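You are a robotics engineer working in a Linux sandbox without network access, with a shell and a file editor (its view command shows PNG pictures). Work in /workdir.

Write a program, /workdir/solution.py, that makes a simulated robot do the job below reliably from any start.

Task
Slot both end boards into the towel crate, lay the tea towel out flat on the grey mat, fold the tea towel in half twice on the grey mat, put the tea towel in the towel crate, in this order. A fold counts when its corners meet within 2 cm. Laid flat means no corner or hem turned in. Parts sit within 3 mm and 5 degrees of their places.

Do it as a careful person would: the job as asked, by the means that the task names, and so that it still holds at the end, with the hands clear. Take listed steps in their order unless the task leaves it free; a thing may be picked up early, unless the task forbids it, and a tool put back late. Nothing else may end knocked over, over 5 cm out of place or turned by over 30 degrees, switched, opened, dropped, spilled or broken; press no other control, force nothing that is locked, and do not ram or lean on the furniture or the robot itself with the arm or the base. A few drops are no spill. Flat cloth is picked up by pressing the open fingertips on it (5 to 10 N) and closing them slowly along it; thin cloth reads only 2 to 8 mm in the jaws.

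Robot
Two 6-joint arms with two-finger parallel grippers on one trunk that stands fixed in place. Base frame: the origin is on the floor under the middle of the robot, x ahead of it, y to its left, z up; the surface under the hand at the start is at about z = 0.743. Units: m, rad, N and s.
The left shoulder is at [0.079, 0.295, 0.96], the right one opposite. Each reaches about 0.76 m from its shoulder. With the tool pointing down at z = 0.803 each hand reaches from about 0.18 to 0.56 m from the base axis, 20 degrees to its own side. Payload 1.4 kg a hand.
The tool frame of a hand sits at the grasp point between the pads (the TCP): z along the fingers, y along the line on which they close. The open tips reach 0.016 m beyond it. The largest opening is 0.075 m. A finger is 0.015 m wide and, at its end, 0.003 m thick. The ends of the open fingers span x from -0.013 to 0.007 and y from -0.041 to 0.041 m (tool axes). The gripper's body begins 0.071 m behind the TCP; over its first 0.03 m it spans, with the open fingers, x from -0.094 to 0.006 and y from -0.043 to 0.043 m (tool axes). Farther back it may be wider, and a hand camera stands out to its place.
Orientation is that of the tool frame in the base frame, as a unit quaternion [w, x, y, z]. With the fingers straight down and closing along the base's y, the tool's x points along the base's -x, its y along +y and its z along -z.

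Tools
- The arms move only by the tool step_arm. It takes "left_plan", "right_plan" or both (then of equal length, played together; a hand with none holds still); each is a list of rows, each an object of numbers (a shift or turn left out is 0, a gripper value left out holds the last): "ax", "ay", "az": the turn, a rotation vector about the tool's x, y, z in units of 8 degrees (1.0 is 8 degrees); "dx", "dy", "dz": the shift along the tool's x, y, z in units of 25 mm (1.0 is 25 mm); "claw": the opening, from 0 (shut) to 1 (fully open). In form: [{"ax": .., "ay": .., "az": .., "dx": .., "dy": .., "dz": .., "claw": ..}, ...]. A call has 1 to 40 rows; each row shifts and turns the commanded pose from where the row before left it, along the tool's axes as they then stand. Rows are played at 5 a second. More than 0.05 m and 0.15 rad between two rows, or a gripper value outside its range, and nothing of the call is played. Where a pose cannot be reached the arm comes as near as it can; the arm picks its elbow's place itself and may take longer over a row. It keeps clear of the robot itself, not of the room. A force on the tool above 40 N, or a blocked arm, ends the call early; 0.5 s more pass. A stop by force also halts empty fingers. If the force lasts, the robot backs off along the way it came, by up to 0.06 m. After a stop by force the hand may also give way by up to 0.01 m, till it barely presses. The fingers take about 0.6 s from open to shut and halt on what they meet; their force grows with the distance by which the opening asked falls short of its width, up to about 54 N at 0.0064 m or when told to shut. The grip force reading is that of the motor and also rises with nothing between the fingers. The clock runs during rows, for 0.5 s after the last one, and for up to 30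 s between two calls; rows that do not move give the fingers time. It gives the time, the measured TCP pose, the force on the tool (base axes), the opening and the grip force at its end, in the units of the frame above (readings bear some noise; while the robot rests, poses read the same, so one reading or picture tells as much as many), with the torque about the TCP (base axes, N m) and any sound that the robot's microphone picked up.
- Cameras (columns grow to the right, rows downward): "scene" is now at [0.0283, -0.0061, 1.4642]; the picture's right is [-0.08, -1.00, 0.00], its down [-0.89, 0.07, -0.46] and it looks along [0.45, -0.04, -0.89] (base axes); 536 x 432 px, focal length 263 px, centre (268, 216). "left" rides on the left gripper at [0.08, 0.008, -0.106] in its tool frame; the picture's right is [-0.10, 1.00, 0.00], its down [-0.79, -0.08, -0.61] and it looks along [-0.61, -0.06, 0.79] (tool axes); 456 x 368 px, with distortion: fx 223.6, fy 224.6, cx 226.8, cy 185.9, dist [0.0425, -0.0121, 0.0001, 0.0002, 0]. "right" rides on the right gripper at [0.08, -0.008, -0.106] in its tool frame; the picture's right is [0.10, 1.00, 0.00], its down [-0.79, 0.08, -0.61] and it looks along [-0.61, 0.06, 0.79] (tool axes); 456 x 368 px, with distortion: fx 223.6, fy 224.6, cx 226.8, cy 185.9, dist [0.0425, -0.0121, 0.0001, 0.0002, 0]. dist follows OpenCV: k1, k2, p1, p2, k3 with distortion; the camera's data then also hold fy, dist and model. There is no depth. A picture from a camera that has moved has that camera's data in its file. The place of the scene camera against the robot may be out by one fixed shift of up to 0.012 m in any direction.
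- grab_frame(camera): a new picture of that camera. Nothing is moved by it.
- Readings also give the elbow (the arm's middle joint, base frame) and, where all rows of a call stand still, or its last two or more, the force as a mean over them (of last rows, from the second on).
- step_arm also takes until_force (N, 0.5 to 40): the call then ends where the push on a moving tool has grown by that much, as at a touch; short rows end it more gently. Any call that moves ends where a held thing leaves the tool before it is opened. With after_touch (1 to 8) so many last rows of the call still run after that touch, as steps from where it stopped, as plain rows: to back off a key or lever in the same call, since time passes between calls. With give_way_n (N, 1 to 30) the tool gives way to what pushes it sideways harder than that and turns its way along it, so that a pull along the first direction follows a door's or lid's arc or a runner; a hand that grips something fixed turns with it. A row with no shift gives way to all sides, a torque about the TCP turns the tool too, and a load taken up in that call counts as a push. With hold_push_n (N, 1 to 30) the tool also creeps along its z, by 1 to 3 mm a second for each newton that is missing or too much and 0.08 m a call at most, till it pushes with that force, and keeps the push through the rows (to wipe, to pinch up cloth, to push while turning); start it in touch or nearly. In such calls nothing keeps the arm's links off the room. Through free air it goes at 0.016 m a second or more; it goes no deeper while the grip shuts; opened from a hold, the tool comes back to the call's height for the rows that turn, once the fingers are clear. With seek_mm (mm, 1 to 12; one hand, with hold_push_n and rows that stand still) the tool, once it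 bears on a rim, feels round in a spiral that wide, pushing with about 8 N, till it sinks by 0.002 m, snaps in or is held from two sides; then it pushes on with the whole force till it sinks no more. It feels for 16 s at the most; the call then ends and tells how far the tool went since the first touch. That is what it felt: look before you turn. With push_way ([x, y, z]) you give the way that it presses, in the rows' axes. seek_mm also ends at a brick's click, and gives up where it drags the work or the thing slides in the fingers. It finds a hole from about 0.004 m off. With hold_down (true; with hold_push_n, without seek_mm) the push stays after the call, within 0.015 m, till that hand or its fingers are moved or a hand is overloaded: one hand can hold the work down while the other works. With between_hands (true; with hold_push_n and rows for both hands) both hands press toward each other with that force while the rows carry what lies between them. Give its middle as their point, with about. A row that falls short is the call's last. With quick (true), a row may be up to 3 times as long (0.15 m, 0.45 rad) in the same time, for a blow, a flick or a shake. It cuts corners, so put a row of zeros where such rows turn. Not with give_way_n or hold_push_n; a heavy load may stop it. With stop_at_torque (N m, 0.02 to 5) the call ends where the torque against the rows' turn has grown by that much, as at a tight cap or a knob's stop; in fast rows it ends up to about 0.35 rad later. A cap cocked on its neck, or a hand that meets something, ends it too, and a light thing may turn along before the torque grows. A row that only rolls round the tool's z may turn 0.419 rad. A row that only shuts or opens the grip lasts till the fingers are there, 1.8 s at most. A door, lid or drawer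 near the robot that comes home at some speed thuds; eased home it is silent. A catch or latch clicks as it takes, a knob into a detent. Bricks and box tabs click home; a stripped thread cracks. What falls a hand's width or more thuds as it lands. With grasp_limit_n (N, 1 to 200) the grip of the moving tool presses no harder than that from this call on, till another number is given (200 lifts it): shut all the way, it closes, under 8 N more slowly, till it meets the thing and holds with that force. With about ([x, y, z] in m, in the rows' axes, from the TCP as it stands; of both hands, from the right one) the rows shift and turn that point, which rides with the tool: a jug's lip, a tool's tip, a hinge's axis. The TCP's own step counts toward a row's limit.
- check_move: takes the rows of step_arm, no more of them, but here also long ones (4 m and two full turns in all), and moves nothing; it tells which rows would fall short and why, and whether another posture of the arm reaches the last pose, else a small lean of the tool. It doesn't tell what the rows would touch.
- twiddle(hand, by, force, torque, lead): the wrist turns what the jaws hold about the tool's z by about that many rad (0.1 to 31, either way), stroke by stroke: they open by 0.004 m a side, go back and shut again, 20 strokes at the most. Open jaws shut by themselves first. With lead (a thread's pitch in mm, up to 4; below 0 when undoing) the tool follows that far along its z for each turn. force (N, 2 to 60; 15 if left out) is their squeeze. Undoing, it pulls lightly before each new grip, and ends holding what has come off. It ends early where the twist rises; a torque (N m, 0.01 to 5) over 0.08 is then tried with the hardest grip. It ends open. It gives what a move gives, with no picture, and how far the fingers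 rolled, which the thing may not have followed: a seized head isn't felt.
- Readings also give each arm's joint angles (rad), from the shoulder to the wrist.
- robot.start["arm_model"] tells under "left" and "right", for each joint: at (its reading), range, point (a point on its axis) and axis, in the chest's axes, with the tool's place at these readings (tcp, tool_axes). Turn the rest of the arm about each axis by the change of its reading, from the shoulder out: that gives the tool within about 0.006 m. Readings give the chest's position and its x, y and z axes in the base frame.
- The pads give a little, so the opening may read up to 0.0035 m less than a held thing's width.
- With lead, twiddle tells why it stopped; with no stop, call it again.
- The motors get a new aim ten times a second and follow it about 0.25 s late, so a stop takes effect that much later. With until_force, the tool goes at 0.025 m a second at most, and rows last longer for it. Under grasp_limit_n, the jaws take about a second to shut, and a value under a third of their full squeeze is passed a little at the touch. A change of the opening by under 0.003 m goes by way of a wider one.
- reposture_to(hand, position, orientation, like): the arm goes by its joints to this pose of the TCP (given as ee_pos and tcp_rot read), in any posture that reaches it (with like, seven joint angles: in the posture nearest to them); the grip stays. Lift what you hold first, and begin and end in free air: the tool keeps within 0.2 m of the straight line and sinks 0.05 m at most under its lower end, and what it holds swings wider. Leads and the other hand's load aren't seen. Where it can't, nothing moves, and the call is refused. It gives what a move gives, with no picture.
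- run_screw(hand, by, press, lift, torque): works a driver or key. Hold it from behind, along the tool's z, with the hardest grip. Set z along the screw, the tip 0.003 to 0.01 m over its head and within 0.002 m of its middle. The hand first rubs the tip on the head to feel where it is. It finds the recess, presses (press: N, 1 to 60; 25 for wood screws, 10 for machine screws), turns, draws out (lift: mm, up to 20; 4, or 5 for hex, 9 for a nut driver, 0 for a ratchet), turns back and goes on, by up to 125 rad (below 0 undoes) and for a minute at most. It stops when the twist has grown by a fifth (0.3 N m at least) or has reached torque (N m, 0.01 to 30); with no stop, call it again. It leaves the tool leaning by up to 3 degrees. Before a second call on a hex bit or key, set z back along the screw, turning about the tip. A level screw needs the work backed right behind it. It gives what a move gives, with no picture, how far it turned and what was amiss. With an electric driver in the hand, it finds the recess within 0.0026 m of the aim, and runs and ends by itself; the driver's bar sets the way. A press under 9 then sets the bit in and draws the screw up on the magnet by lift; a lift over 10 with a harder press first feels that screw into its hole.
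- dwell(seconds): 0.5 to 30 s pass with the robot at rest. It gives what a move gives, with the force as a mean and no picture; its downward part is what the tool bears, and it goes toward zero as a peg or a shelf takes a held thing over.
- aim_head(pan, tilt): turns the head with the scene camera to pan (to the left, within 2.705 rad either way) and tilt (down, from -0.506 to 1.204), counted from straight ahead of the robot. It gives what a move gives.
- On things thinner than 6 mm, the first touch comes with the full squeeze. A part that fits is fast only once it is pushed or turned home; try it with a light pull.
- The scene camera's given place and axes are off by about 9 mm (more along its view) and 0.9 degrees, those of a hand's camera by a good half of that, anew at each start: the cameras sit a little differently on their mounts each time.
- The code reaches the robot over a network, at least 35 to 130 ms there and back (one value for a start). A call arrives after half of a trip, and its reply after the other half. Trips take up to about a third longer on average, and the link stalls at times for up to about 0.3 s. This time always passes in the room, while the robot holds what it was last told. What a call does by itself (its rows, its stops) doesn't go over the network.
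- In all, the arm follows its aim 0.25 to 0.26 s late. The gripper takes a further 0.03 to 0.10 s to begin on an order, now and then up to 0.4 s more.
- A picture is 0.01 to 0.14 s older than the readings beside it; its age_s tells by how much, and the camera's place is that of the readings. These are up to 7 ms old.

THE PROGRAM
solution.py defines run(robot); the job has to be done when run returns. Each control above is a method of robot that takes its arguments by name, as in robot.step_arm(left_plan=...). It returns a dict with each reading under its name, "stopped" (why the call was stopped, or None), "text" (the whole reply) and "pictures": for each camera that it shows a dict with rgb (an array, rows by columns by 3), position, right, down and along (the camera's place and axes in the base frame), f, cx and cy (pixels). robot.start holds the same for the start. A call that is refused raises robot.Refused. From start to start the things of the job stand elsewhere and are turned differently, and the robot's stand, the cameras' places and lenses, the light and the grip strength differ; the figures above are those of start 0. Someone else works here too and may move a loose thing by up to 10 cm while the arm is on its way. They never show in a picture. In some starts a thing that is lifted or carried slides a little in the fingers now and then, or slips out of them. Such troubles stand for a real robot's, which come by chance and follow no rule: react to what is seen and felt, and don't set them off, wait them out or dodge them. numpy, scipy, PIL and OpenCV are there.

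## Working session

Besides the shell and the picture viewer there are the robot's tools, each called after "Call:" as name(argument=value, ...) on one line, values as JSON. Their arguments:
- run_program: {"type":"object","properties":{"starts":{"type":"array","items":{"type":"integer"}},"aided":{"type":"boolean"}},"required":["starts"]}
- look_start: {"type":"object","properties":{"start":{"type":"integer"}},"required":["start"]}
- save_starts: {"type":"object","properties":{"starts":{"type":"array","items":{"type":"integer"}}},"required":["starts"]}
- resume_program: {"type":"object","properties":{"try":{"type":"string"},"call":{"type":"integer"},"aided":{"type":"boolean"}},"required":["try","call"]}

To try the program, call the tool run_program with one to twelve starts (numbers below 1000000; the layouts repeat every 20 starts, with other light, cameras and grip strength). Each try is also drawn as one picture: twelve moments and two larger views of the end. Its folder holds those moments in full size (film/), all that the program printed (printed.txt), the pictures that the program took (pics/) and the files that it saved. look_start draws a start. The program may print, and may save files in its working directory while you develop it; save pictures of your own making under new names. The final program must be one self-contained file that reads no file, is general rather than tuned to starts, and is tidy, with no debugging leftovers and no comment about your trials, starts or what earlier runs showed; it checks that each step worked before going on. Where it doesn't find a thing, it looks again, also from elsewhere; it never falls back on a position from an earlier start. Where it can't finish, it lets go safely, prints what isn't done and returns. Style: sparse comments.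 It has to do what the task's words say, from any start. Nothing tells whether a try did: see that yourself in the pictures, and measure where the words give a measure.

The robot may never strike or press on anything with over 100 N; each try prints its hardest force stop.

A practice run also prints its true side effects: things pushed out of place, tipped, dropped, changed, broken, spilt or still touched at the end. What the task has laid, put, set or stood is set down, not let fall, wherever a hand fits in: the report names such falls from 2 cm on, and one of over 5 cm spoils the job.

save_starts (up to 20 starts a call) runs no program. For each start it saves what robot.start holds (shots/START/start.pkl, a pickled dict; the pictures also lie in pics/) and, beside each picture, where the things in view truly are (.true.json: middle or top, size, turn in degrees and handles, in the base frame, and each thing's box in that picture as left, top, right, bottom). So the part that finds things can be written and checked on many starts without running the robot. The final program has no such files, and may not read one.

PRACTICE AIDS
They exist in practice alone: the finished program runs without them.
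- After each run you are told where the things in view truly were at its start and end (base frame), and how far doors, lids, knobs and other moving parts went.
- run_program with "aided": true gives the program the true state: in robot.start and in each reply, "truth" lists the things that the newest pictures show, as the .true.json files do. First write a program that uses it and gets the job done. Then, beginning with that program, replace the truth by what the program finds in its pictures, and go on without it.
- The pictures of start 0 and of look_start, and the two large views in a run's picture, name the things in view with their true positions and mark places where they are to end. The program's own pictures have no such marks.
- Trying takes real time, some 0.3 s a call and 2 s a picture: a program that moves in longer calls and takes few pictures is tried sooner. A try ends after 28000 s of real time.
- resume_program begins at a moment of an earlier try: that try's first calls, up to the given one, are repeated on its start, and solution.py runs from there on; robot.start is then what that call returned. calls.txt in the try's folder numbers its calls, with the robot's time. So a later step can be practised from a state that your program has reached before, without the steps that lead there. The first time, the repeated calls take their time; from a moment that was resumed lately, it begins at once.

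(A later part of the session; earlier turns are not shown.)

```bash
cd /workdir && cat src/e_outline.py src/f_cloth.py src/g_spread.py src/z_dev.py tmp/x3.py
```

```text
# ---------------------------------------------------------------- seeing the towel

CLOTH_Z = MAT_Z + 0.002
STRIPE = 0.0375


class Corner:
    """A corner of the towel's outline, with the way along its middle into the cloth."""

    def __init__(self, point, inward, quality):
        self.point, self.inward, self.quality = point, inward, quality


class Outline:
    """The towel in a chart: its area, its rim and those corners at which two hems meet."""

    def __init__(self, chart):
        self.chart, rgb = chart, chart.rgb
        red = reddish(rgb) & chart.seen
        warmth = rgb[..., 0] / (rgb[..., 2] + 1)
        light = ((rgb[..., 0] > 145) & (warmth > 0.87) | (rgb[..., 0] > 70) & (warmth > 1.02)) & ~wooden(rgb)
        mask = (red | light) & chart.seen & morph(red, cv2.MORPH_DILATE, 0.034 / chart.step)
        mask = ndimage.binary_fill_holes(morph(mask, cv2.MORPH_CLOSE, 0.005 / chart.step))
        labels, count = ndimage.label(morph(mask, cv2.MORPH_OPEN, 1))
        stripes = ndimage.sum(red, labels, np.arange(count + 1)) * chart.step ** 2
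        self.mask = (labels > 0) & (stripes > max(1e-4, 0.05 * stripes[1:].max(initial=0)))[labels]
        self.points = chart.points[self.mask]
        self.area = len(self.points) * chart.step ** 2
        self.clear = ~morph(np.pad(~chart.seen[1:-1, 1:-1], 1, constant_values=True), cv2.MORPH_DILATE, 3)
        self.loops = [loop[:, 0, ::-1] for loop in cv2.findContours(self.mask.astype(np.uint8), cv2.RETR_EXTERNAL, cv2.CHAIN_APPROX_NONE)[0]]
        self.rim = chart.point(np.concatenate([np.zeros((0, 2)), *(loop[self.clear[tuple(loop.T)]] for loop in self.loops)]))
        self.redness = np.log((rgb[..., 0] + 4) / (rgb[..., 1] + 4))
        self.corners = [corner for loop in self.loops for corner in self.corners_of(loop)]

    def weave(self, point, radius):
        """The direction of the stripes round a point, times four, as a complex number that is 1 long where they agree."""
        offsets = (self.points - point)[:, :2]
        near = np.linalg.norm(offsets, axis=1) < radius
        if near.sum() < 20:
            return 0j
        redness = self.redness[self.mask][near]
        angles = np.linspace(0, np.pi, 24, endpoint=False)
        waves = np.exp(2j * np.pi / STRIPE * offsets[near] @ np.array([np.cos(angles), np.sin(angles)]))
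        power = np.abs((redness - redness.mean()) @ waves) ** 4 + 1e-12
        return power @ np.exp(4j * angles) / power.sum()

    def corners_of(self, loop):
        points = ndimage.gaussian_filter1d(self.chart.point(loop), 1.0, axis=0, mode="wrap")
        run = np.r_[0, np.cumsum(np.linalg.norm(np.diff(points, axis=0), axis=1))]
        even = np.searchsorted(run, np.arange(0, run[-1], 0.002))
        points, clear = points[even], self.clear[tuple(loop[even].T)]
        if len(points) < 60:
            return
        ahead, behind = np.roll(points, -12, 0) - points, points - np.roll(points, 12, 0)
        bend = -np.arctan2(np.cross(behind, ahead)[:, 2], (behind * ahead).sum(1)) * np.sign(cv2.contourArea(np.float32(loop[:, ::-1]), True))
        for index in np.nonzero((bend > 0.9) & (bend == ndimage.maximum_filter1d(bend, 21, mode="wrap")))[0]:
            if not clear[np.arange(index - 14, index + 15) % len(points)].all():
                continue
            sides = [(index + way * np.arange(4, 22)) % len(points) for way in (1, -1)]
            sides = [points[side[clear[side]]] for side in sides]
            ways = [np.linalg.svd(side - side.mean(0))[2][0] for side in sides]
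            ways = [way * np.sign(way @ (side[-1] - side[0])) for way, side in zip(ways, sides)]
            if abs(ways[0] @ ways[1]) > 0.5:
                continue
            along = np.linalg.lstsq(np.c_[ways[0], -ways[1]], sides[1].mean(0) - sides[0].mean(0), rcond=None)[0][0]
            tip, inward = sides[0].mean(0) + along * ways[0], unit(ways[0] + ways[1])
            weave = self.weave(tip + 0.035 * inward, 0.048)
            twist = abs(np.angle(-weave * np.exp(-4j * heading(inward)))) / 4
            faults = np.array([ways[0] @ ways[1] / 0.35, twist / 0.2, norm(tip - points[index]) / 0.012, max(0.45 - abs(weave), 0) / 0.3])
            quality = float(np.exp(-faults @ faults))
            if quality > 0.1:
                yield Corner(tip, inward, quality)


# ---------------------------------------------------------------- handling cloth

PINCH = np.array([0.0, 0.0, TIP])
HELD = 0.0008
V = dict(width=0.035, margin=0.004, inset=0.011, kind=0.0, press=0.0)


def tips_at(point, rotation):
    return pose(point - rotation @ PINCH, rotation)


class Hold:
    """A way to pinch the cloth: where, at what yaw, how wide, and the corner by which to aim."""

    def __init__(self, point, yaw, width, cost=0.0, corner=None):
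        self.point, self.yaw, self.width, self.cost, self.corner = at(point, MAT_Z), yaw, width, cost, corner
        self.pose = self.balls = None


class Hands:
    """What the two hands can do with cloth."""

    def __init__(self, world):
        self.world, self.body = world, world.body

    def tip(self, hand):
        return apply(self.body.tool(hand), PINCH)

    def holds(self, hand):
        return HELD < self.body.width(hand) < 0.02

    def outline(self):
        return Outline(Chart(self.world.overview(), CLOTH_Z, self.world.frames["table"][:3, 3] - (0.04, 0, 0), (0.78, 1.2), 0.002))

    def close_up(self, hand, point):
        return Outline(Chart(self.world.peek(hand), CLOTH_Z, point, 0.22, 0.001))

    def posed(self, hand, holds):
        """Those holds that the hand can take, each with the best lean."""
        arm, able = self.body.arms[hand], []
        for hold, lean in itertools.product(holds, np.radians(range(-20, 41, 5))):
            goal = tips_at(hold.point + UP * 0.007 * abs(np.sin(lean)), downward(hold.yaw, lean))
            if min(arm.room(goal), arm.room(shifted(goal, UP * 0.035))) < 0.07:
                continue
            balls = arm.balls(goal, hold.width)
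            room = min(arm.off_trunk(balls), self.world.off_things(goal, hold.width))
            if room > 0.004:
                option = copy.copy(hold)
                option.pose, option.balls = goal, balls
                option.cost += (lean - 0.1) ** 2 + 30 * max(0.02 - room, 0)
                able.append(option)
        return able

    def choose(self, holds):
        """The cheapest hold for each hand that keeps the arms apart, and the cost; None if there is none."""
        able = {hand: self.posed(hand, options) for hand, options in holds.items()}
        if not all(able.values()):
            return None, np.inf
        balls = [np.array([hold.balls for hold in able[hand]] if hand in able else
                          [self.body.arms[hand].balls(self.body.tool(hand), self.body.width(hand))]) for hand in HANDS]
        left, right = (np.array([hold.cost for hold in able[hand]] if hand in able else [0.0]) for hand in HANDS)
        room = apart(balls[0][:, None], balls[1][None])
        cost = np.where(room > 0.004, left[:, None] + right[None] + 30 * np.maximum(0.025 - room, 0), np.inf)
        best = dict(zip(HANDS, np.unravel_index(cost.argmin(), cost.shape)))
        return ({hand: able[hand][best[hand]] for hand in able} if np.isfinite(cost.min()) else None), cost.min()

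    def aimed(self, hand, hold):
        """The pose of a hold, set right by a look from close by."""
        outline = self.close_up(hand, hold.point)
        if hold.corner is not None:
            for corner in outline.corners:
                if norm(corner.point - hold.corner.point) < 0.02 and corner.inward @ hold.corner.inward > 0.85:
                    return shifted(hold.pose, corner.point - hold.corner.point)
        if np.linalg.norm(outline.points - hold.point, axis=1).min(initial=1) > 0.012:
            raise Failed("the towel is no longer where it was seen")
        return hold.pose

    def pinch(self, holds, push=5.0):
        """Presses the open fingertips on the cloth, shuts them and lifts a little."""
        body = self.body
        body.travel({hand: body.in_reach(hand, shifted(hold.pose, UP * 0.06), PINCH) for hand, hold in holds.items()}, width=OPENING)
        goals = {hand: shifted(self.aimed(hand, hold), UP * 0.016) for hand, hold in holds.items()}
        body.follow({hand: [goal] for hand, goal in goals.items()}, speed=0.07, width={hand: hold.width for hand, hold in holds.items()})
        body.settle(goals, within=0.002)
        rows = {}
        for hand, hold in holds.items():
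            sink = body.tool(hand)[2, 3] - goals[hand][2, 3] + 0.016 + push * body.give(hand)
            rows[hand] = body.rows(hand, -UP * sink, 3) + [{}, {}] + [{"claw": share * hold.width / OPENING} for share in (0.8, 0.6, 0.4, 0.2, 0)]
        if body.play(rows):
            body.jaws(dict.fromkeys(holds, 0.0))
        body.play({hand: body.rows(hand, UP * (0.025 + push * body.give(hand)), 3) for hand in holds})
        note('pinch', {h: (mm(v.point), round(np.degrees(v.yaw)), v.width, body.width(h)) for h, v in holds.items()})
        self.check(holds)

    def check(self, hands):
        for hand in hands:
            if not self.holds(hand):
                raise Failed(f"the {hand} hand holds no cloth")

    def carry(self, paths, speed=0.18):
        """Leads the fingertips through lists of (point, yaw) or (point, yaw, lean)."""
        body = self.body
        paths = {hand: [body.in_reach(hand, tips_at(np.array(point), downward(*turned)), PINCH) for point, *turned in path]
                 for hand, path in paths.items()}
        body.follow(paths, speed=speed)
        self.check(paths)

    def tauten(self):
        """Draws the hands apart till the cloth between them is taut; returns its span."""
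        body = self.body
        span = first = norm(self.tip("left") - self.tip("right"))
        way = unit(self.tip("left") - self.tip("right"))
        for steps in range(1, 16):
            body.play({hand: body.rows(hand, SIDE[hand] * 0.015 * way) for hand in HANDS})
            self.check(HANDS)
            span = norm(self.tip("left") - self.tip("right"))
            lag = first + 0.03 * steps - span
            if lag > 0.016 or span > norm(TOWEL):
                break
        body.play({hand: body.rows(hand, -SIDE[hand] * lag / 2 * way) for hand in HANDS})
        note('taut', first, span, lag, norm(self.tip("left") - self.tip("right")))
        return norm(self.tip("left") - self.tip("right"))

    def let_go(self, hands, width=0.045):
        body = self.body
        body.jaws(dict.fromkeys(hands, width))
        body.follow({hand: [body.in_reach(hand, shifted(body.tool(hand), UP * 0.07), PINCH)] for hand in hands}, speed=0.12)

    def unpinch(self, outward, width, push):
        """Sets a pinched hem down and lets its pleats out toward the corners."""
        body, rows = self.body, {}
        for hand, way in outward.items():
            sink = self.tip(hand)[2] - MAT_Z - 0.007 * abs(body.tool(hand)[2, 0]) + (push * body.give(hand) if push > 0 else push)
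            spread = body.rows(hand, way * width / 2, 5)
            for count, row in enumerate(spread, 1):
                row["claw"] = count / 5 * width / OPENING
            rows[hand] = body.rows(hand, -UP * sink, 2) + [{}] + spread + [{}, {}] + body.rows(hand, UP * 0.035, 3)
        body.play(rows)
        body.follow({hand: [body.in_reach(hand, shifted(body.tool(hand), UP * 0.04), PINCH)] for hand in outward}, width=OPENING)


# ---------------------------------------------------------------- laying the towel out

def corner_holds(hand, corner, partner):
    """Holds that pinch a corner along the hem that runs toward the other hand."""
    holds = []
    for side in (-1, 1):
        hem = level(heading(corner.inward) + side * np.pi / 4)
        other = level(heading(corner.inward) - side * np.pi / 4)
        point = corner.point + hem * (V['margin'] + V['width'] / 2) + other * V['inset']
        holds += [Hold(point, heading(hem) + turned, V['width'], corner=corner) for turned in (-np.pi / 2, np.pi / 2)]
    point = corner.point + corner.inward * (V['margin'] + 0.003 + V['width'] / 2)
    holds += [Hold(point, heading(corner.inward) + turned, V['width'], corner=corner) for turned in (-np.pi / 2, np.pi / 2)]
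    point = corner.point + corner.inward * (V['margin'] + V['width'] / 2)
    holds += [Hold(point, heading(corner.inward) + turned, V['width'], corner=corner) for turned in (0, np.pi)]
    for hold in holds:
        hold.cost = abs(wrap(hold.yaw - heading(partner - corner.point) - SIDE[hand] * (np.pi / 2 + V['kind'])))
    return [hold for hold in holds if hold.cost < 2.0]


def rough_holds(outline, rim_point):
    """Wide holds just inside a point of the rim."""
    near = outline.points[np.linalg.norm(outline.points - rim_point, axis=1) < 0.06]
    inward = unit(near.mean(0) - rim_point)
    return [Hold(rim_point + 0.028 * inward, heading(inward) + turned, 0.06, 0.5 * abs(np.cos(turned))) for turned in np.arange(8) * np.pi / 4]


class Spreader:
    """Opens the towel by hanging it from ever better holds and drawing it over the mat."""

    def __init__(self, hands):
        self.hands, self.world, self.body = hands, hands.world, hands.body
        self.middle = self.world.frames["mat"][:3, 3]

    def take_anywhere(self, outline):
        centre = outline.points.mean(0)
        best = None, np.inf
        for hand, angle in itertools.product(HANDS, np.arange(8) * np.pi / 4):
            point = outline.rim[(outline.rim @ level(angle)).argmax()]
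            holds, cost = self.hands.choose({hand: rough_holds(outline, point)})
            cost += 2 * norm((point - self.body.arms[hand].base)[:2]) - 10 * norm(point - centre)
            best = min(best, (holds, cost), key=lambda option: option[1])
        if best[0] is None:
            raise Failed("the towel is out of reach")
        self.hands.pinch(best[0])
        return next(iter(best[0]))

    def trail(self, hand):
        """Hangs the towel from one hand and draws it over the mat, so that its lowest corner trails."""
        hands, side, y = self.hands, SIDE[hand], self.middle[1]
        start = hands.tip(hand)
        hands.carry({hand: [(at(start, 0.9), 0), ((0.46, start[1], 1.1), 0), ((0.5, y + side * 0.2, 1.22), -side * 0.4),
                            ((0.52, y - side * 0.03, 1.2), -side * 0.7)]}, speed=0.22)
        self.body.look('scene')
        hands.carry({hand: [((0.52, y - side * 0.03, 1.14), -side * 0.7), ((0.48, y + side * 0.12, 1.02), -side * 0.5),
                            ((0.44, y + side * 0.27, 0.92), -side * 0.3), ((0.42, y + side * 0.38, 0.9), 0)]}, speed=0.15)
        for _ in range(3):
            outline, tip = hands.outline(), hands.tip(hand)
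            tail = outline.rim[(outline.rim[:, 1] * side).argmin()]
            short = side * (y + side * 0.05 - tail[1])
            note('tail', mm(tail), short)
            if short < 0.02 or abs(tip[1]) > 0.5:
                break
            hands.carry({hand: [(tip + (0, side * short, 0), 0)]}, speed=0.12)
        return outline, tail

    def take_tail(self, hand, outline, tail):
        hands = self.hands
        corners = [corner for corner in outline.corners if corner.quality > 0.55 and norm(corner.point - tail) < 0.06]
        holds = corner_holds(hand, corners[0], hands.tip(OTHER[hand])) if corners else []
        for hold in rough_holds(outline, tail):
            hold.cost += 2
            holds.append(hold)
        holds, _ = hands.choose({hand: holds})
        if holds is None:
            raise Failed("the towel's end is out of reach")
        hands.pinch(holds)

    def pair(self, x, y, z, span):
        return {hand: ((x, y + SIDE[hand] * span / 2, z), SIDE[hand] * V['kind']) for hand in HANDS}

    def draw(self, stops, speed=0.18):
        self.hands.carry({hand: [self.pair(*stop)[hand] for stop in stops] for hand in HANDS}, speed)

    def hang(self):
        """Lifts the towel between both hands; returns the span between them."""
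        hands = self.hands
        tips = {hand: hands.tip(hand) for hand in HANDS}
        centre, across = sum(tips.values()) / 2, tips["left"] - tips["right"]
        turned, span = wrap(heading(across) - np.pi / 2), norm(across) - 0.01
        paths = {hand: [] for hand in HANDS}
        for share in np.linspace(0, 1, 7)[1:]:
            middle = at(centre + share ** 1.5 * ((0.5, self.middle[1], 0) - centre), centre[2] + share * (1.13 - centre[2]))
            for hand in HANDS:
                yaw = heading(self.body.tool(hand)[:3, 1]) - np.pi / 2
                paths[hand].append((middle + SIDE[hand] * span / 2 * level(np.pi / 2 + turned * (1 - share)),
                                    wrap(yaw) * (1 - share) + share * SIDE[hand] * V['kind']))
        hands.carry(paths)
        return hands.tauten()

    def lay_toward(self, span, y):
        drop = TOWEL[0] if span < 0.32 else TOWEL[1]
        top = min(MAT_Z + drop + 0.02, 1.2)
        line = np.linspace((0.64, y, top, span), (0.26, y, MAT_Z + 0.02, span), 8)
        if span < 0.32:
            line = np.r_[np.linspace((0.56, y, top, span), (0.28, y, 0.92, span), 6), [(0.26, y, MAT_Z + 0.03, span)]]
        self.draw([(0.52, y, top + 0.01, span), line[0]])
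        self.body.look('scene')
        self.draw(line[1:], speed=0.14)

    def lay_away(self, span):
        y = self.middle[1]
        far = self.middle[0] + 0.13
        line = np.linspace((far - 0.33, y, MAT_Z + TOWEL[1] + 0.02, span), (far - V['inset'], y, MAT_Z + 0.015, span), 8)
        self.draw([(0.4, y, 1.11, span), line[0]])
        self.body.look('scene')
        self.draw(line[1:], speed=0.14)

    def take_neighbour(self, hand):
        """Pinches a corner that shares a hem, best a long one, with what the other hand holds."""
        hands = self.hands
        self.body.park([hand])
        held = at(hands.tip(OTHER[hand]), CLOTH_Z)
        best = None, np.inf
        for corner in hands.outline().corners:
            away = held - corner.point
            if corner.quality < 0.45 or norm(away) < 0.18:
                continue
            holds, cost = hands.choose({hand: corner_holds(hand, corner, held)})
            askew = abs(np.arccos(np.clip(unit(away) @ corner.inward, -1, 1)) - np.pi / 4)
            cost = 0.2 * cost + 3 * askew + 3 * abs(norm(away) - 0.42) - corner.quality
            note('  corner', mm(corner.point), corner.quality, norm(away), askew, cost)
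            best = min(best, (holds, cost), key=lambda option: option[1])
        if best[0] is None:
            raise Failed("no further corner of the towel shows")
        hands.pinch(best[0])

    def hem_pair(self, outline):
        """Holds for two corners at the ends of one hem, if there are such."""
        best = None, np.inf
        for a, b in itertools.permutations([corner for corner in outline.corners if corner.quality > 0.5], 2):
            way, length = unit(b.point - a.point), norm(b.point - a.point)
            mirrored = a.inward - 2 * (a.inward @ way) * way
            if way[1] > -0.3 or abs(a.inward @ way - 0.707) > 0.2 or mirrored @ b.inward < 0.9 or np.abs(length - TOWEL).min() > 0.03:
                continue
            holds, cost = self.hands.choose({"left": corner_holds("left", a, b.point), "right": corner_holds("right", b, a.point)})
            cost += 5 * (length < 0.38) - 10 * (a.point[0] + b.point[0]) / 2
            best = min(best, (holds, cost), key=lambda option: option[1])
        return best[0]

    def open_up(self, outline):
        hands = self.hands
        holds = self.hem_pair(outline)
        if holds:
            hands.pinch(holds)
            older, sure = "right", 2
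        else:
            older, sure = self.take_anywhere(outline), 1
            self.take_tail(OTHER[older], *self.trail(older))
        for _ in range(4):
            span = self.hang()
            if sure > 1 and 0.34 < span < 0.445:
                self.lay_toward(span, self.middle[1])
                break
            self.lay_toward(span, self.middle[1] + SIDE[older] * (0.25 - span / 2) + 0.03)
            hands.let_go([older])
            self.take_neighbour(older)
            older, sure = OTHER[older], sure + 1
        hands.let_go(HANDS)

    def put_down(self):
        """Lays whatever is held on the mat and lets go."""
        hands = self.hands
        held = [hand for hand in HANDS if hands.holds(hand)]
        if len(held) == 1 and hands.tip(held[0])[2] > 0.8:
            hand = held[0]
            self.body.park([OTHER[hand]])
            hands.carry({hand: [((0.45, self.middle[1], 1.05), 0), ((0.3, self.middle[1] + SIDE[hand] * 0.15, 0.77), 0)]})
        elif held and hands.tip(held[0])[2] > 0.8:
            self.lay_toward(min(norm(hands.tip("left") - hands.tip("right")), 0.42), self.middle[1])
        hands.let_go([hand for hand in HANDS if hand in held or hands.tip(hand)[2] < 0.82] or HANDS)

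import pickle as _pickle, time as _time, traceback as _tb
class _Spy:
    def __init__(s, robot):
        s.r=robot; s.start=robot.start; s.Refused=robot.Refused; s.log=[('start',{},robot.start)]; s.n=0; s.time=0; s.truth=robot.start.get('truth')
        if 'arm_model' not in s.start: s.start['arm_model']=_ARM_MODEL
    def __getattr__(s, name):
        def call(**kw):
            out=getattr(s.r,name)(**kw); s.n+=1
            s.log.append((name,kw,{k:v for k,v in out.items() if k!='text' or out['stopped'] or 'sound' in out['text'] or len(kw)>2}))
            s.time=out.get('time',s.time)
            if 'truth' in out: s.truth=out['truth']
            return out
        return call
_run=run
import builtins as _bi
_LINES=[]
def print(*a):
    _LINES.append(' '.join(str(x) for x in a))
def note(*a):
    print(f'[{SPY.n} {SPY.time:.0f}s]',*[np.round(np.asarray(x,float),4).tolist() if isinstance(x,(np.ndarray,float,np.floating)) else x for x in a])
def run(robot):
    global SPY
    SPY=_Spy(robot); t=_time.time(); c=_time.process_time()
    try: _run(SPY)
    except Exception: print('CRASH',_tb.format_exc()[-600:])
    _pickle.dump(SPY.log,open('log.pkl','wb'))
    open('out.txt','w').write('\n'.join(_LINES)+'\n')
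    for l in _LINES:
        if l.startswith(('CRASH','Not done','Done','!')): _bi.print(l)
    _bi.print('wall',round(_time.time()-t),'cpu',round(_time.process_time()-c))
def mm(a): return np.int32(np.round(np.array(a)*1000)).tolist()
def true_frame(w):
    m=w.frames['mat']; h=heading(m[:3,0]); return m@pose([0,0,0],turn(UP*(wrap(h,np.pi/2)-h)))@pose([-.445,.07,-.74])
def towel_truth(w):
    for n,kw,o in SPY.log[::-1]:
        for t in o.get('truth',[]):
            if t['name']=='tea towel': return apply(true_frame(w),t['own_corners']),t['lies_open']
    return np.zeros((4,3)),0
def seed(): return int(abs(SPY.start['pictures']['scene']['rgb'].astype(int).sum()))

def run(robot):
    b=Body(robot); w=World(b); w.survey(); w.calibrate(); H=Hands(w); S=Spreader(H)
    rng=np.random.default_rng(seed())
    def rep(t): c,o=towel_truth(w); note(t,mm(c),o)
    done=0
    while SPY.time<330:
        try:
            b.park(); o=H.outline(); rep('look %.2f'%(o.area/TOWEL.prod()))
            V.update(width=.035,margin=.004,kind=0.)
            holds=S.hem_pair(o)
            if holds and norm(holds['left'].point-holds['right'].point)>.35 and o.area>.8*TOWEL.prod():
                V.update(width=float(rng.choice([.03,.04])),margin=float(rng.choice([.004,.004,-.004])),kind=float(rng.choice([0,0,-.785,.785])),press=float(rng.choice([3,-.005])))
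                note('VAR',V); holds=S.hem_pair(o)
                H.pinch(holds); b.look('left'); b.look('right')
                span=S.hang(); S.lay_away(span); b.look('left'); b.look('right')
                H.unpinch({h:level(SIDE[h]*(np.pi/2+V['kind']))*(V['kind']<=0) for h in HANDS},V['width'],V['press']); b.look('left'); b.look('right'); rep('RESULT')
            else: S.open_up(o)
        except Failed as e:
            note('failed',e); rep('')
            try: S.put_down()
            except Failed as e: note('failed again',e); b.jaws({h:.05 for h in HANDS})
    b.park(); b.look('scene')
```

```bash
cd /workdir && cat lib.py sh.py cr.py replay.py viz.py fake.py tmp/t4.py; ls runs
```

```text
import pickle,glob,sys,time,json,cv2
import numpy as np
np.set_printoptions(precision=4,suppress=True,linewidth=170)
from tools import mont
def load_src(g,*names):
    for n in names: exec(compile(open(n).read(),n,'exec'),g)
def getlog(run): return pickle.load(open(f'/workdir/runs/{run}/log.pkl','rb'))
def pics(L):
    out=[];st=L[0][2]
    for i,(n,kw,o) in enumerate(L):
        if 'left_ee_pos' in o: st=o
        for c,p in (o.get('pictures') or {}).items(): out.append((i,c,p,st))
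    return out
# usage: sh.py run cols scale idx...   (log indices; no idx lists them)
from lib import *
L=getlog(sys.argv[1]); P=pics(L)
if len(sys.argv)<5: print([(p[0],p[1][0]) for p in P]); sys.exit()
D={p[0]:p for p in P}; I=[int(a) for a in sys.argv[4:]]
mont([D[i][2]['rgb'] for i in I],'tmp/v.png',int(sys.argv[2]),float(sys.argv[3]),[f'{i}{D[i][1][0]}' for i in I])
# usage: cr.py cols scale run:i,j,k ...  (cropped montage)
from lib import *
ims=[];lab=[]
for a in sys.argv[3:]:
    run,I=a.split(':'); D={p[0]:p for p in pics(getlog(run))}
    for i in map(int,I.split(',')):
        im=D[i][2]['rgb']; ims.append(im[30:280,60:400] if D[i][1]!='scene' else im[90:340,100:440]); lab.append(run.split('start')[1]+':'+str(i))
mont(ims,'tmp/v.png',int(sys.argv[1]),float(sys.argv[2]),lab)
# replays a log through the current sources: Replay acts as the robot
from lib import *
class Replay:
    class Refused(Exception): pass
    def __init__(s,L): s.L=L; s.n=0; s.start=L[0][2]
    def __getattr__(s,name):
        def call(**kw):
            s.n+=1
            assert s.L[s.n][0]==name,(s.n,name,s.L[s.n][0])
            return s.L[s.n][2]
        return call
def rebuild(g,L):
    R=Replay(L); b=g['Body'](R); w=g['World'](b)
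    def trav(*a,**k):
        while L[R.n+1][0]=='step_arm': R.n+=1; b.state=L[R.n][2]
    b.travel=b.park=trav
    w.survey(); w.calibrate(); del b.travel,b.park
    def goto(i):
        j=i
        while 'left_ee_pos' not in L[j][2]: j-=1
        b.state=L[j][2]; R.n=i-1
        if L[i][0]!='grab_frame': return
        cam=L[i][1]['camera']
        return w.overview() if cam=='scene' else w.peek(cam)
    return b,w,goto
from replay import *
def draw_outline(o,sc=1,truth=None):
    im=cv2.resize(o.chart.rgb.clip(0,255).astype(np.uint8),None,fx=sc,fy=sc,interpolation=cv2.INTER_CUBIC); c=lambda p:tuple(np.int32((o.chart.cell(p)[::-1]+.5)*sc))
    im[cv2.resize((~o.chart.seen).astype(np.uint8),im.shape[1::-1],interpolation=cv2.INTER_NEAREST)>0]//=2
    for p in o.rim: cv2.circle(im,c(p),0,(0,255,0))
    for k in o.corners: cv2.line(im,c(k.point),c(k.point+.025*k.inward),(0,0,255),2); cv2.putText(im,'%.1f'%k.quality,c(k.point),0,.4,(255,255,0))
    if truth is not None:
        for p in truth: cv2.circle(im,c(p),4,(255,0,255),1)
    return im[::-1,::-1].copy() if 0 else im
def truth_at(L,i,w,g):
    while 'truth' not in L[i][2] or not [t for t in L[i][2]['truth'] if t['name']=='tea towel']: i-=1
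    t=[t for t in L[i][2]['truth'] if t['name']=='tea towel'][0]; m=w.frames['mat']; h=g['heading'](m[:3,0])
    W=m@g['pose']([0,0,0],g['turn'](g['UP']*(g['wrap'](h,np.pi/2)-h)))@g['pose']([-.445,.07,-.74])
    return g['apply'](W,t['own_corners']),t['lies_open']
# kinematic stand-in for the robot, to catch crashes before a run
from replay import *
def fake_world(g,run='009_start13'):
    L=getlog(run); b,w,goto=rebuild(g,L); pose,turn,Rot=g['pose'],g['turn'],g['Rotation']
    class F:
        class Refused(Exception): pass
        rows=0; worst=1
        def step_arm(s,**kw):
            st=dict(b.state); st['stopped']=None; TT={}
            for h in g['HANDS']:
                T=b.told(h); TT[h]=[T]
                for r in kw.get(h+'_plan',[]):
                    d=np.array([r.get(k,0) for k in('dx','dy','dz')])*.025; a=np.radians(8)*np.array([r.get(k,0) for k in('ax','ay','az')])
                    assert np.linalg.norm(d)<.05*(1+2*('quick' in kw)) and np.linalg.norm(a)<.15,(d,a)
                    T=T@pose(d,turn(a)); TT[h].append(T)
                    if 'claw' in r: st[h+'_grip_width']=max(r['claw']*.075,s.held)
                    A=b.arms[h]
                    if A.room(T)<.02 or A.off_trunk(A.balls(T,0))<0: print('  tight',h,T[:3,3].round(3),round(A.room(T),2),round(A.off_trunk(A.balls(T,0)),3))
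                x,y,z,ww=Rot.from_matrix(T[:3,:3]).as_quat(); st[h+'_tcp_rot']=[ww,x,y,z]; st[h+'_ee_pos']=T[:3,3].tolist()
            B=[np.array([b.arms[h].balls(T,0.02) for T in TT[h]]) for h in g['HANDS']]
            if g['apart'](*B).min()<0: print('  arms close',g['apart'](*B).min().round(3))
            s.rows+=max(map(len,TT.values()))+2
            return st
        held=.002
        def grab_frame(s,camera): return [o for n,kw,o in L if n=='grab_frame' and kw['camera']==camera][0]
    return L,b,w,goto,F()
from fake import *
load_src(globals(),'src/a_core.py','src/b_motion.py','src/c_edges.py','src/d_world.py','src/e_outline.py','src/f_cloth.py','src/g_spread.py')
note=print
def mm(a): return np.int32(np.round(np.array(a)*1000)).tolist()
L,b,w,goto,F=fake_world(globals())
H=Hands(w); S=Spreader(H); O={}
for i in (3,37,54,82):
    v=goto(i); O[i]=Outline(Chart(v,CLOTH_Z,(.5,-.07),(.78,1.2),.002))
goto(3); b.robot=F; H.aimed=lambda h,hold:hold.pose; H.tauten=lambda:.42
t=time.time()
h=S.take_anywhere(O[3]); H.outline=lambda:O[37]; print(time.time()-t)
S.take_tail('right',*S.trail(h)); S.hang(); S.lay_toward(.42,0.0); H.let_go(['left']); H.outline=lambda:O[54]; S.take_neighbour('left')
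S.hang(); S.lay_toward(.26,-.16); H.let_go(HANDS); b.park(); print('pair')
H.pinch(S.hem_pair(O[82])); S.hang(); S.lay_toward(.39,-.07)
for k in (0,-.785,.785): print(k); V['kind']=k; S.hang(); S.lay_away(.39); H.unpinch({h:level(0) for h in HANDS},.03,3)
print(F.rows/5,time.time()-t)
002_start0
003_start0
003_start11
003_start6
004_start0
004_start11
005_start11
005_start4
005_start7
006_start4
007_start0
007_start13
007_start16
007_start19
007_start6
007_start9
008_start0
008_start6
009_start0
009_start13
009_start4
009_start7
010_start13
011_start13
012_start2
```

Call:
run_program(starts=[0,1,2,3,4,5,6,7,8,9], aided=true)

```text
start 0: the program ran to its end; ended at 341 s after 158 calls; force stops 0; side effects: none; picture: runs/013_start0/film.png
truly, at the start (base frame, m): end board middle [0.254, 0.306, 0.778], turned -67.0 degrees; end board middle [0.3, 0.326, 0.778], turned -67.0 degrees; tea towel middle [0.498, 0.309, 0.759], its own corners [[0.451, 0.386, 0.741], [0.403, 0.274, 0.741], [0.595, 0.3, 0.741], [0.554, 0.376, 0.741]], 24% lying open; grey mat top [0.445, -0.07, 0.743], turned -90.0 degrees; towel crate top [0.405, -0.465, 0.748], turned -90.0 degrees; board rest middle [0.277, 0.316, 0.75], turned -67.0 degrees
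truly, at the end (base frame, m): end board middle [0.254, 0.306, 0.778], turned -67.0 degrees; end board middle [0.3, 0.326, 0.778], turned -67.0 degrees; tea towel middle [0.367, -0.012, 0.761], its own corners [[0.279, 0.109, 0.767], [0.411, -0.007, 0.761], [0.551, 0.032, 0.744], [0.325, -0.047, 0.744]], 27% lying open; towel crate top [0.405, -0.465, 0.748], turned -90.0 degrees; towel crate middle [0.405, -0.465, 0.77], turned -90.0 degrees; board rest middle [0.277, 0.316, 0.75], turned -67.0 degrees
wall 600 cpu 16

start 1: the program ran to its end; ended at 350 s after 181 calls; force stops 0; side effects: none; picture: runs/013_start1/film.png
truly, at the start (base frame, m): end board middle [0.223, 0.329, 0.778], turned -82.0 degrees; end board middle [0.273, 0.336, 0.778], turned -82.0 degrees; tea towel middle [0.498, 0.309, 0.759], its own corners [[0.451, 0.386, 0.741], [0.403, 0.274, 0.741], [0.595, 0.3, 0.741], [0.554, 0.376, 0.741]], 24% lying open; grey mat top [0.445, -0.07, 0.743], turned -90.0 degrees; towel crate top [0.405, -0.465, 0.748], turned -90.0 degrees; board rest middle [0.248, 0.332, 0.75], turned -82.0 degrees
truly, at the end (base frame, m): end board middle [0.223, 0.331, 0.778], turned -81.0 degrees; end board middle [0.268, 0.387, 0.778], turned -81.0 degrees; tea towel middle [0.298, -0.057, 0.748], its own corners [[0.489, 0.017, 0.751], [0.242, 0.183, 0.741], [0.417, -0.144, 0.744], [0.245, -0.308, 0.744]], 58% lying open; grey mat top [0.445, -0.07, 0.743], turned -90.0 degrees; towel crate top [0.405, -0.465, 0.748], turned -90.0 degrees; towel crate middle [0.405, -0.465, 0.77], turned -90.0 degrees; board rest middle [0.248, 0.334, 0.75], turned -81.0 degrees
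wall 593 cpu 19

start 2: the program ran to its end; ended at 340 s after 166 calls; force stops 0; side effects: none; picture: runs/013_start2/film.png
truly, at the start (base frame, m): end board middle [0.265, 0.355, 0.778], turned -102.0 degrees; end board middle [0.314, 0.344, 0.778], turned -102.0 degrees; tea towel middle [0.498, 0.309, 0.759], its own corners [[0.451, 0.386, 0.741], [0.403, 0.274, 0.741], [0.595, 0.3, 0.741], [0.554, 0.376, 0.741]], 24% lying open; grey mat top [0.445, -0.07, 0.743], turned -90.0 degrees; towel crate top [0.405, -0.465, 0.748], turned -90.0 degrees; board rest middle [0.29, 0.35, 0.75], turned -102.0 degrees
truly, at the end (base frame, m): end board middle [0.265, 0.355, 0.778], turned -102.0 degrees; end board middle [0.318, 0.362, 0.778], turned -103.0 degrees; tea towel middle [0.334, 0.08, 0.749], its own corners [[0.264, -0.069, 0.751], [0.29, 0.225, 0.744], [0.495, 0.244, 0.743], [0.506, -0.039, 0.744]], 65% lying open; grey mat top [0.445, -0.07, 0.743], turned -90.0 degrees; towel crate top [0.405, -0.465, 0.748], turned -90.0 degrees; towel crate middle [0.405, -0.465, 0.77], turned -90.0 degrees; board rest middle [0.29, 0.35, 0.75], turned -102.0 degrees
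wall 546 cpu 20

start 3: the program ran to its end; ended at 344 s after 187 calls; force stops 0; side effects: none; picture: runs/013_start3/film.png
truly, at the start (base frame, m): end board middle [0.29, 0.353, 0.778], turned -81.0 degrees; end board middle [0.339, 0.36, 0.778], turned -81.0 degrees; tea towel middle [0.498, 0.309, 0.759], its own corners [[0.451, 0.386, 0.741], [0.403, 0.274, 0.741], [0.595, 0.3, 0.741], [0.554, 0.376, 0.741]], 24% lying open; grey mat top [0.445, -0.07, 0.743], turned -90.0 degrees; towel crate top [0.405, -0.465, 0.748], turned -90.0 degrees; board rest middle [0.315, 0.357, 0.75], turned -81.0 degrees
truly, at the end (base frame, m): end board middle [0.281, 0.383, 0.778], turned -60.0 degrees; end board middle [0.33, 0.391, 0.778], turned -60.0 degrees; tea towel middle [0.305, 0.036, 0.754], its own corners [[0.35, 0.244, 0.741], [0.361, 0.165, 0.749], [0.284, -0.11, 0.782], [0.382, -0.133, 0.744]], 40% lying open; grey mat top [0.445, -0.07, 0.743], turned -90.0 degrees; towel crate top [0.405, -0.465, 0.748], turned -90.0 degrees; board rest middle [0.309, 0.377, 0.75], turned -60.0 degrees; towel crate middle [0.405, -0.465, 0.77], turned -90.0 degrees
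wall 685 cpu 13

start 4: the program ran to its end; ended at 338 s after 170 calls; force stops 0; side effects: none; picture: runs/013_start4/film.png
truly, at the start (base frame, m): end board middle [0.297, 0.355, 0.778], turned -92.0 degrees; end board middle [0.347, 0.353, 0.778], turned -92.0 degrees; tea towel middle [0.498, 0.309, 0.759], its own corners [[0.451, 0.386, 0.741], [0.403, 0.274, 0.741], [0.595, 0.3, 0.741], [0.554, 0.376, 0.741]], 24% lying open; grey mat top [0.445, -0.07, 0.743], turned -90.0 degrees; towel crate top [0.405, -0.465, 0.748], turned -90.0 degrees; board rest middle [0.322, 0.354, 0.75], turned -92.0 degrees
truly, at the end (base frame, m): end board middle [0.298, 0.371, 0.778], turned -93.0 degrees; end board middle [0.347, 0.353, 0.778], turned -92.0 degrees; tea towel middle [0.349, 0.147, 0.75], its own corners [[0.498, 0.306, 0.746], [0.427, 0.256, 0.749], [0.185, -0.058, 0.741], [0.482, 0.037, 0.744]], 48% lying open; grey mat top [0.445, -0.07, 0.743], turned -90.0 degrees; towel crate top [0.405, -0.465, 0.748], turned -90.0 degrees; towel crate middle [0.405, -0.465, 0.77], turned -90.0 degrees; board rest middle [0.322, 0.354, 0.75], turned -92.0 degrees
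wall 563 cpu 16

start 5: the program ran to its end; ended at 344 s after 215 calls; force stops 13, the hardest at 48 N; side effects: tt crate is still touched; picture: runs/013_start5/film.png
truly, at the start (base frame, m): end board middle [0.237, 0.328, 0.778], turned -96.0 degrees; end board middle [0.287, 0.323, 0.778], turned -96.0 degrees; tea towel middle [0.498, 0.309, 0.759], its own corners [[0.451, 0.386, 0.741], [0.403, 0.274, 0.741], [0.595, 0.3, 0.741], [0.554, 0.376, 0.741]], 24% lying open; grey mat top [0.445, -0.07, 0.743], turned -90.0 degrees; towel crate top [0.405, -0.465, 0.748], turned -90.0 degrees; board rest middle [0.262, 0.326, 0.75], turned -96.0 degrees; towel crate middle [0.405, -0.465, 0.77], turned -90.0 degrees
truly, at the end (base frame, m): end board middle [0.227, 0.345, 0.778], turned -83.0 degrees; end board middle [0.279, 0.365, 0.778], turned -83.0 degrees; tea towel middle [0.419, -0.138, 0.768], its own corners [[0.429, -0.274, 0.751], [0.503, -0.178, 0.76], [0.37, -0.109, 0.811], [0.474, -0.174, 0.77]], 19% lying open; grey mat top [0.445, -0.07, 0.743], turned -90.0 degrees; towel crate top [0.291, -0.318, 0.814], turned -88.0 degrees; towel crate middle [0.298, -0.318, 0.835], turned -88.0 degrees; board rest middle [0.256, 0.339, 0.75], turned -83.0 degrees
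wall 678 cpu 24

start 6: the program ran to its end; ended at 338 s after 206 calls; force stops 0; side effects: none; picture: runs/013_start6/film.png
truly, at the start (base frame, m): end board middle [0.275, 0.32, 0.778], turned -83.0 degrees; end board middle [0.324, 0.327, 0.778], turned -83.0 degrees; tea towel middle [0.498, 0.309, 0.759], its own corners [[0.451, 0.386, 0.741], [0.403, 0.274, 0.741], [0.595, 0.3, 0.741], [0.554, 0.376, 0.741]], 24% lying open; grey mat top [0.445, -0.07, 0.743], turned -90.0 degrees; towel crate top [0.405, -0.465, 0.748], turned -90.0 degrees; board rest middle [0.3, 0.324, 0.75], turned -83.0 degrees
truly, at the end (base frame, m): end board middle [0.267, 0.349, 0.778], turned -96.0 degrees; end board middle [0.319, 0.325, 0.778], turned -95.0 degrees; tea towel middle [0.3, 0.095, 0.752], its own corners [[0.171, 0.239, 0.738], [0.286, 0.156, 0.76], [0.443, -0.034, 0.746], [0.241, -0.132, 0.745]], 54% lying open; grey mat top [0.445, -0.07, 0.743], turned -90.0 degrees; towel crate top [0.405, -0.465, 0.748], turned -90.0 degrees; towel crate middle [0.405, -0.465, 0.77], turned -90.0 degrees; board rest middle [0.294, 0.325, 0.75], turned -96.0 degrees
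wall 400 cpu 38

start 7: the program ran to its end; ended at 338 s after 204 calls; force stops 0; side effects: none; picture: runs/013_start7/film.png
truly, at the start (base frame, m): end board middle [0.298, 0.356, 0.778], turned -84.0 degrees; end board middle [0.348, 0.361, 0.778], turned -84.0 degrees; tea towel middle [0.498, 0.309, 0.759], its own corners [[0.451, 0.386, 0.741], [0.403, 0.274, 0.741], [0.595, 0.3, 0.741], [0.554, 0.376, 0.741]], 24% lying open; grey mat top [0.445, -0.07, 0.743], turned -90.0 degrees; towel crate top [0.405, -0.465, 0.748], turned -90.0 degrees; board rest middle [0.323, 0.358, 0.75], turned -84.0 degrees; towel crate middle [0.405, -0.465, 0.77], turned -90.0 degrees
truly, at the end (base frame, m): end board middle [0.297, 0.371, 0.778], turned -83.0 degrees; end board middle [0.348, 0.361, 0.778], turned -84.0 degrees; tea towel middle [0.273, -0.019, 0.75], its own corners [[0.2, 0.216, 0.752], [0.35, 0.0, 0.745], [0.247, -0.25, 0.744], [0.43, -0.112, 0.753]], 43% lying open; grey mat top [0.445, -0.07, 0.743], turned -90.0 degrees; towel crate top [0.405, -0.465, 0.748], turned -90.0 degrees; towel crate middle [0.405, -0.465, 0.77], turned -90.0 degrees; board rest middle [0.323, 0.359, 0.75], turned -84.0 degrees
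wall 609 cpu 19

start 8: the program ran to its end; ended at 373 s after 150 calls; force stops 0; side effects: none; picture: runs/013_start8/film.png
truly, at the start (base frame, m): end board middle [0.242, 0.327, 0.778], turned -81.0 degrees; end board middle [0.292, 0.335, 0.778], turned -81.0 degrees; tea towel middle [0.498, 0.309, 0.759], its own corners [[0.451, 0.386, 0.741], [0.403, 0.274, 0.741], [0.595, 0.3, 0.741], [0.554, 0.376, 0.741]], 24% lying open; grey mat top [0.445, -0.07, 0.743], turned -90.0 degrees; towel crate top [0.405, -0.465, 0.748], turned -90.0 degrees; board rest middle [0.267, 0.331, 0.75], turned -81.0 degrees; towel crate middle [0.405, -0.465, 0.77], turned -90.0 degrees
truly, at the end (base frame, m): end board middle [0.242, 0.327, 0.778], turned -81.0 degrees; end board middle [0.292, 0.335, 0.778], turned -81.0 degrees; tea towel middle [0.397, 0.023, 0.754], its own corners [[0.461, -0.058, 0.746], [0.31, 0.109, 0.744], [0.356, -0.034, 0.744], [0.583, 0.016, 0.744]], 32% lying open; grey mat top [0.445, -0.07, 0.743], turned -90.0 degrees; towel crate top [0.405, -0.465, 0.748], turned -90.0 degrees; towel crate middle [0.405, -0.465, 0.77], turned -90.0 degrees; board rest middle [0.267, 0.331, 0.75], turned -81.0 degrees
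wall 762 cpu 17

start 9: the program ran to its end; ended at 348 s after 157 calls; force stops 1, the hardest at 40 N; side effects: none; picture: runs/013_start9/film.png
truly, at the start (base frame, m): end board middle [0.255, 0.318, 0.778], turned -82.0 degrees; end board middle [0.305, 0.325, 0.778], turned -82.0 degrees; tea towel middle [0.498, 0.309, 0.759], its own corners [[0.451, 0.386, 0.741], [0.403, 0.274, 0.741], [0.595, 0.3, 0.741], [0.554, 0.376, 0.741]], 24% lying open; grey mat top [0.445, -0.07, 0.743], turned -90.0 degrees; towel crate top [0.405, -0.465, 0.748], turned -90.0 degrees; board rest middle [0.28, 0.322, 0.75], turned -82.0 degrees
truly, at the end (base frame, m): end board middle [0.255, 0.318, 0.778], turned -82.0 degrees; end board middle [0.305, 0.325, 0.778], turned -82.0 degrees; tea towel middle [0.261, -0.153, 0.755], its own corners [[0.247, 0.039, 0.753], [0.342, 0.036, 0.744], [0.187, -0.254, 0.76], [0.245, -0.292, 0.773]], 31% lying open; grey mat top [0.445, -0.07, 0.743], turned -90.0 degrees; towel crate top [0.399, -0.469, 0.75], turned -100.0 degrees; towel crate middle [0.399, -0.469, 0.772], turned -100.0 degrees; board rest middle [0.28, 0.322, 0.75], turned -82.0 degrees
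wall 605 cpu 21
```

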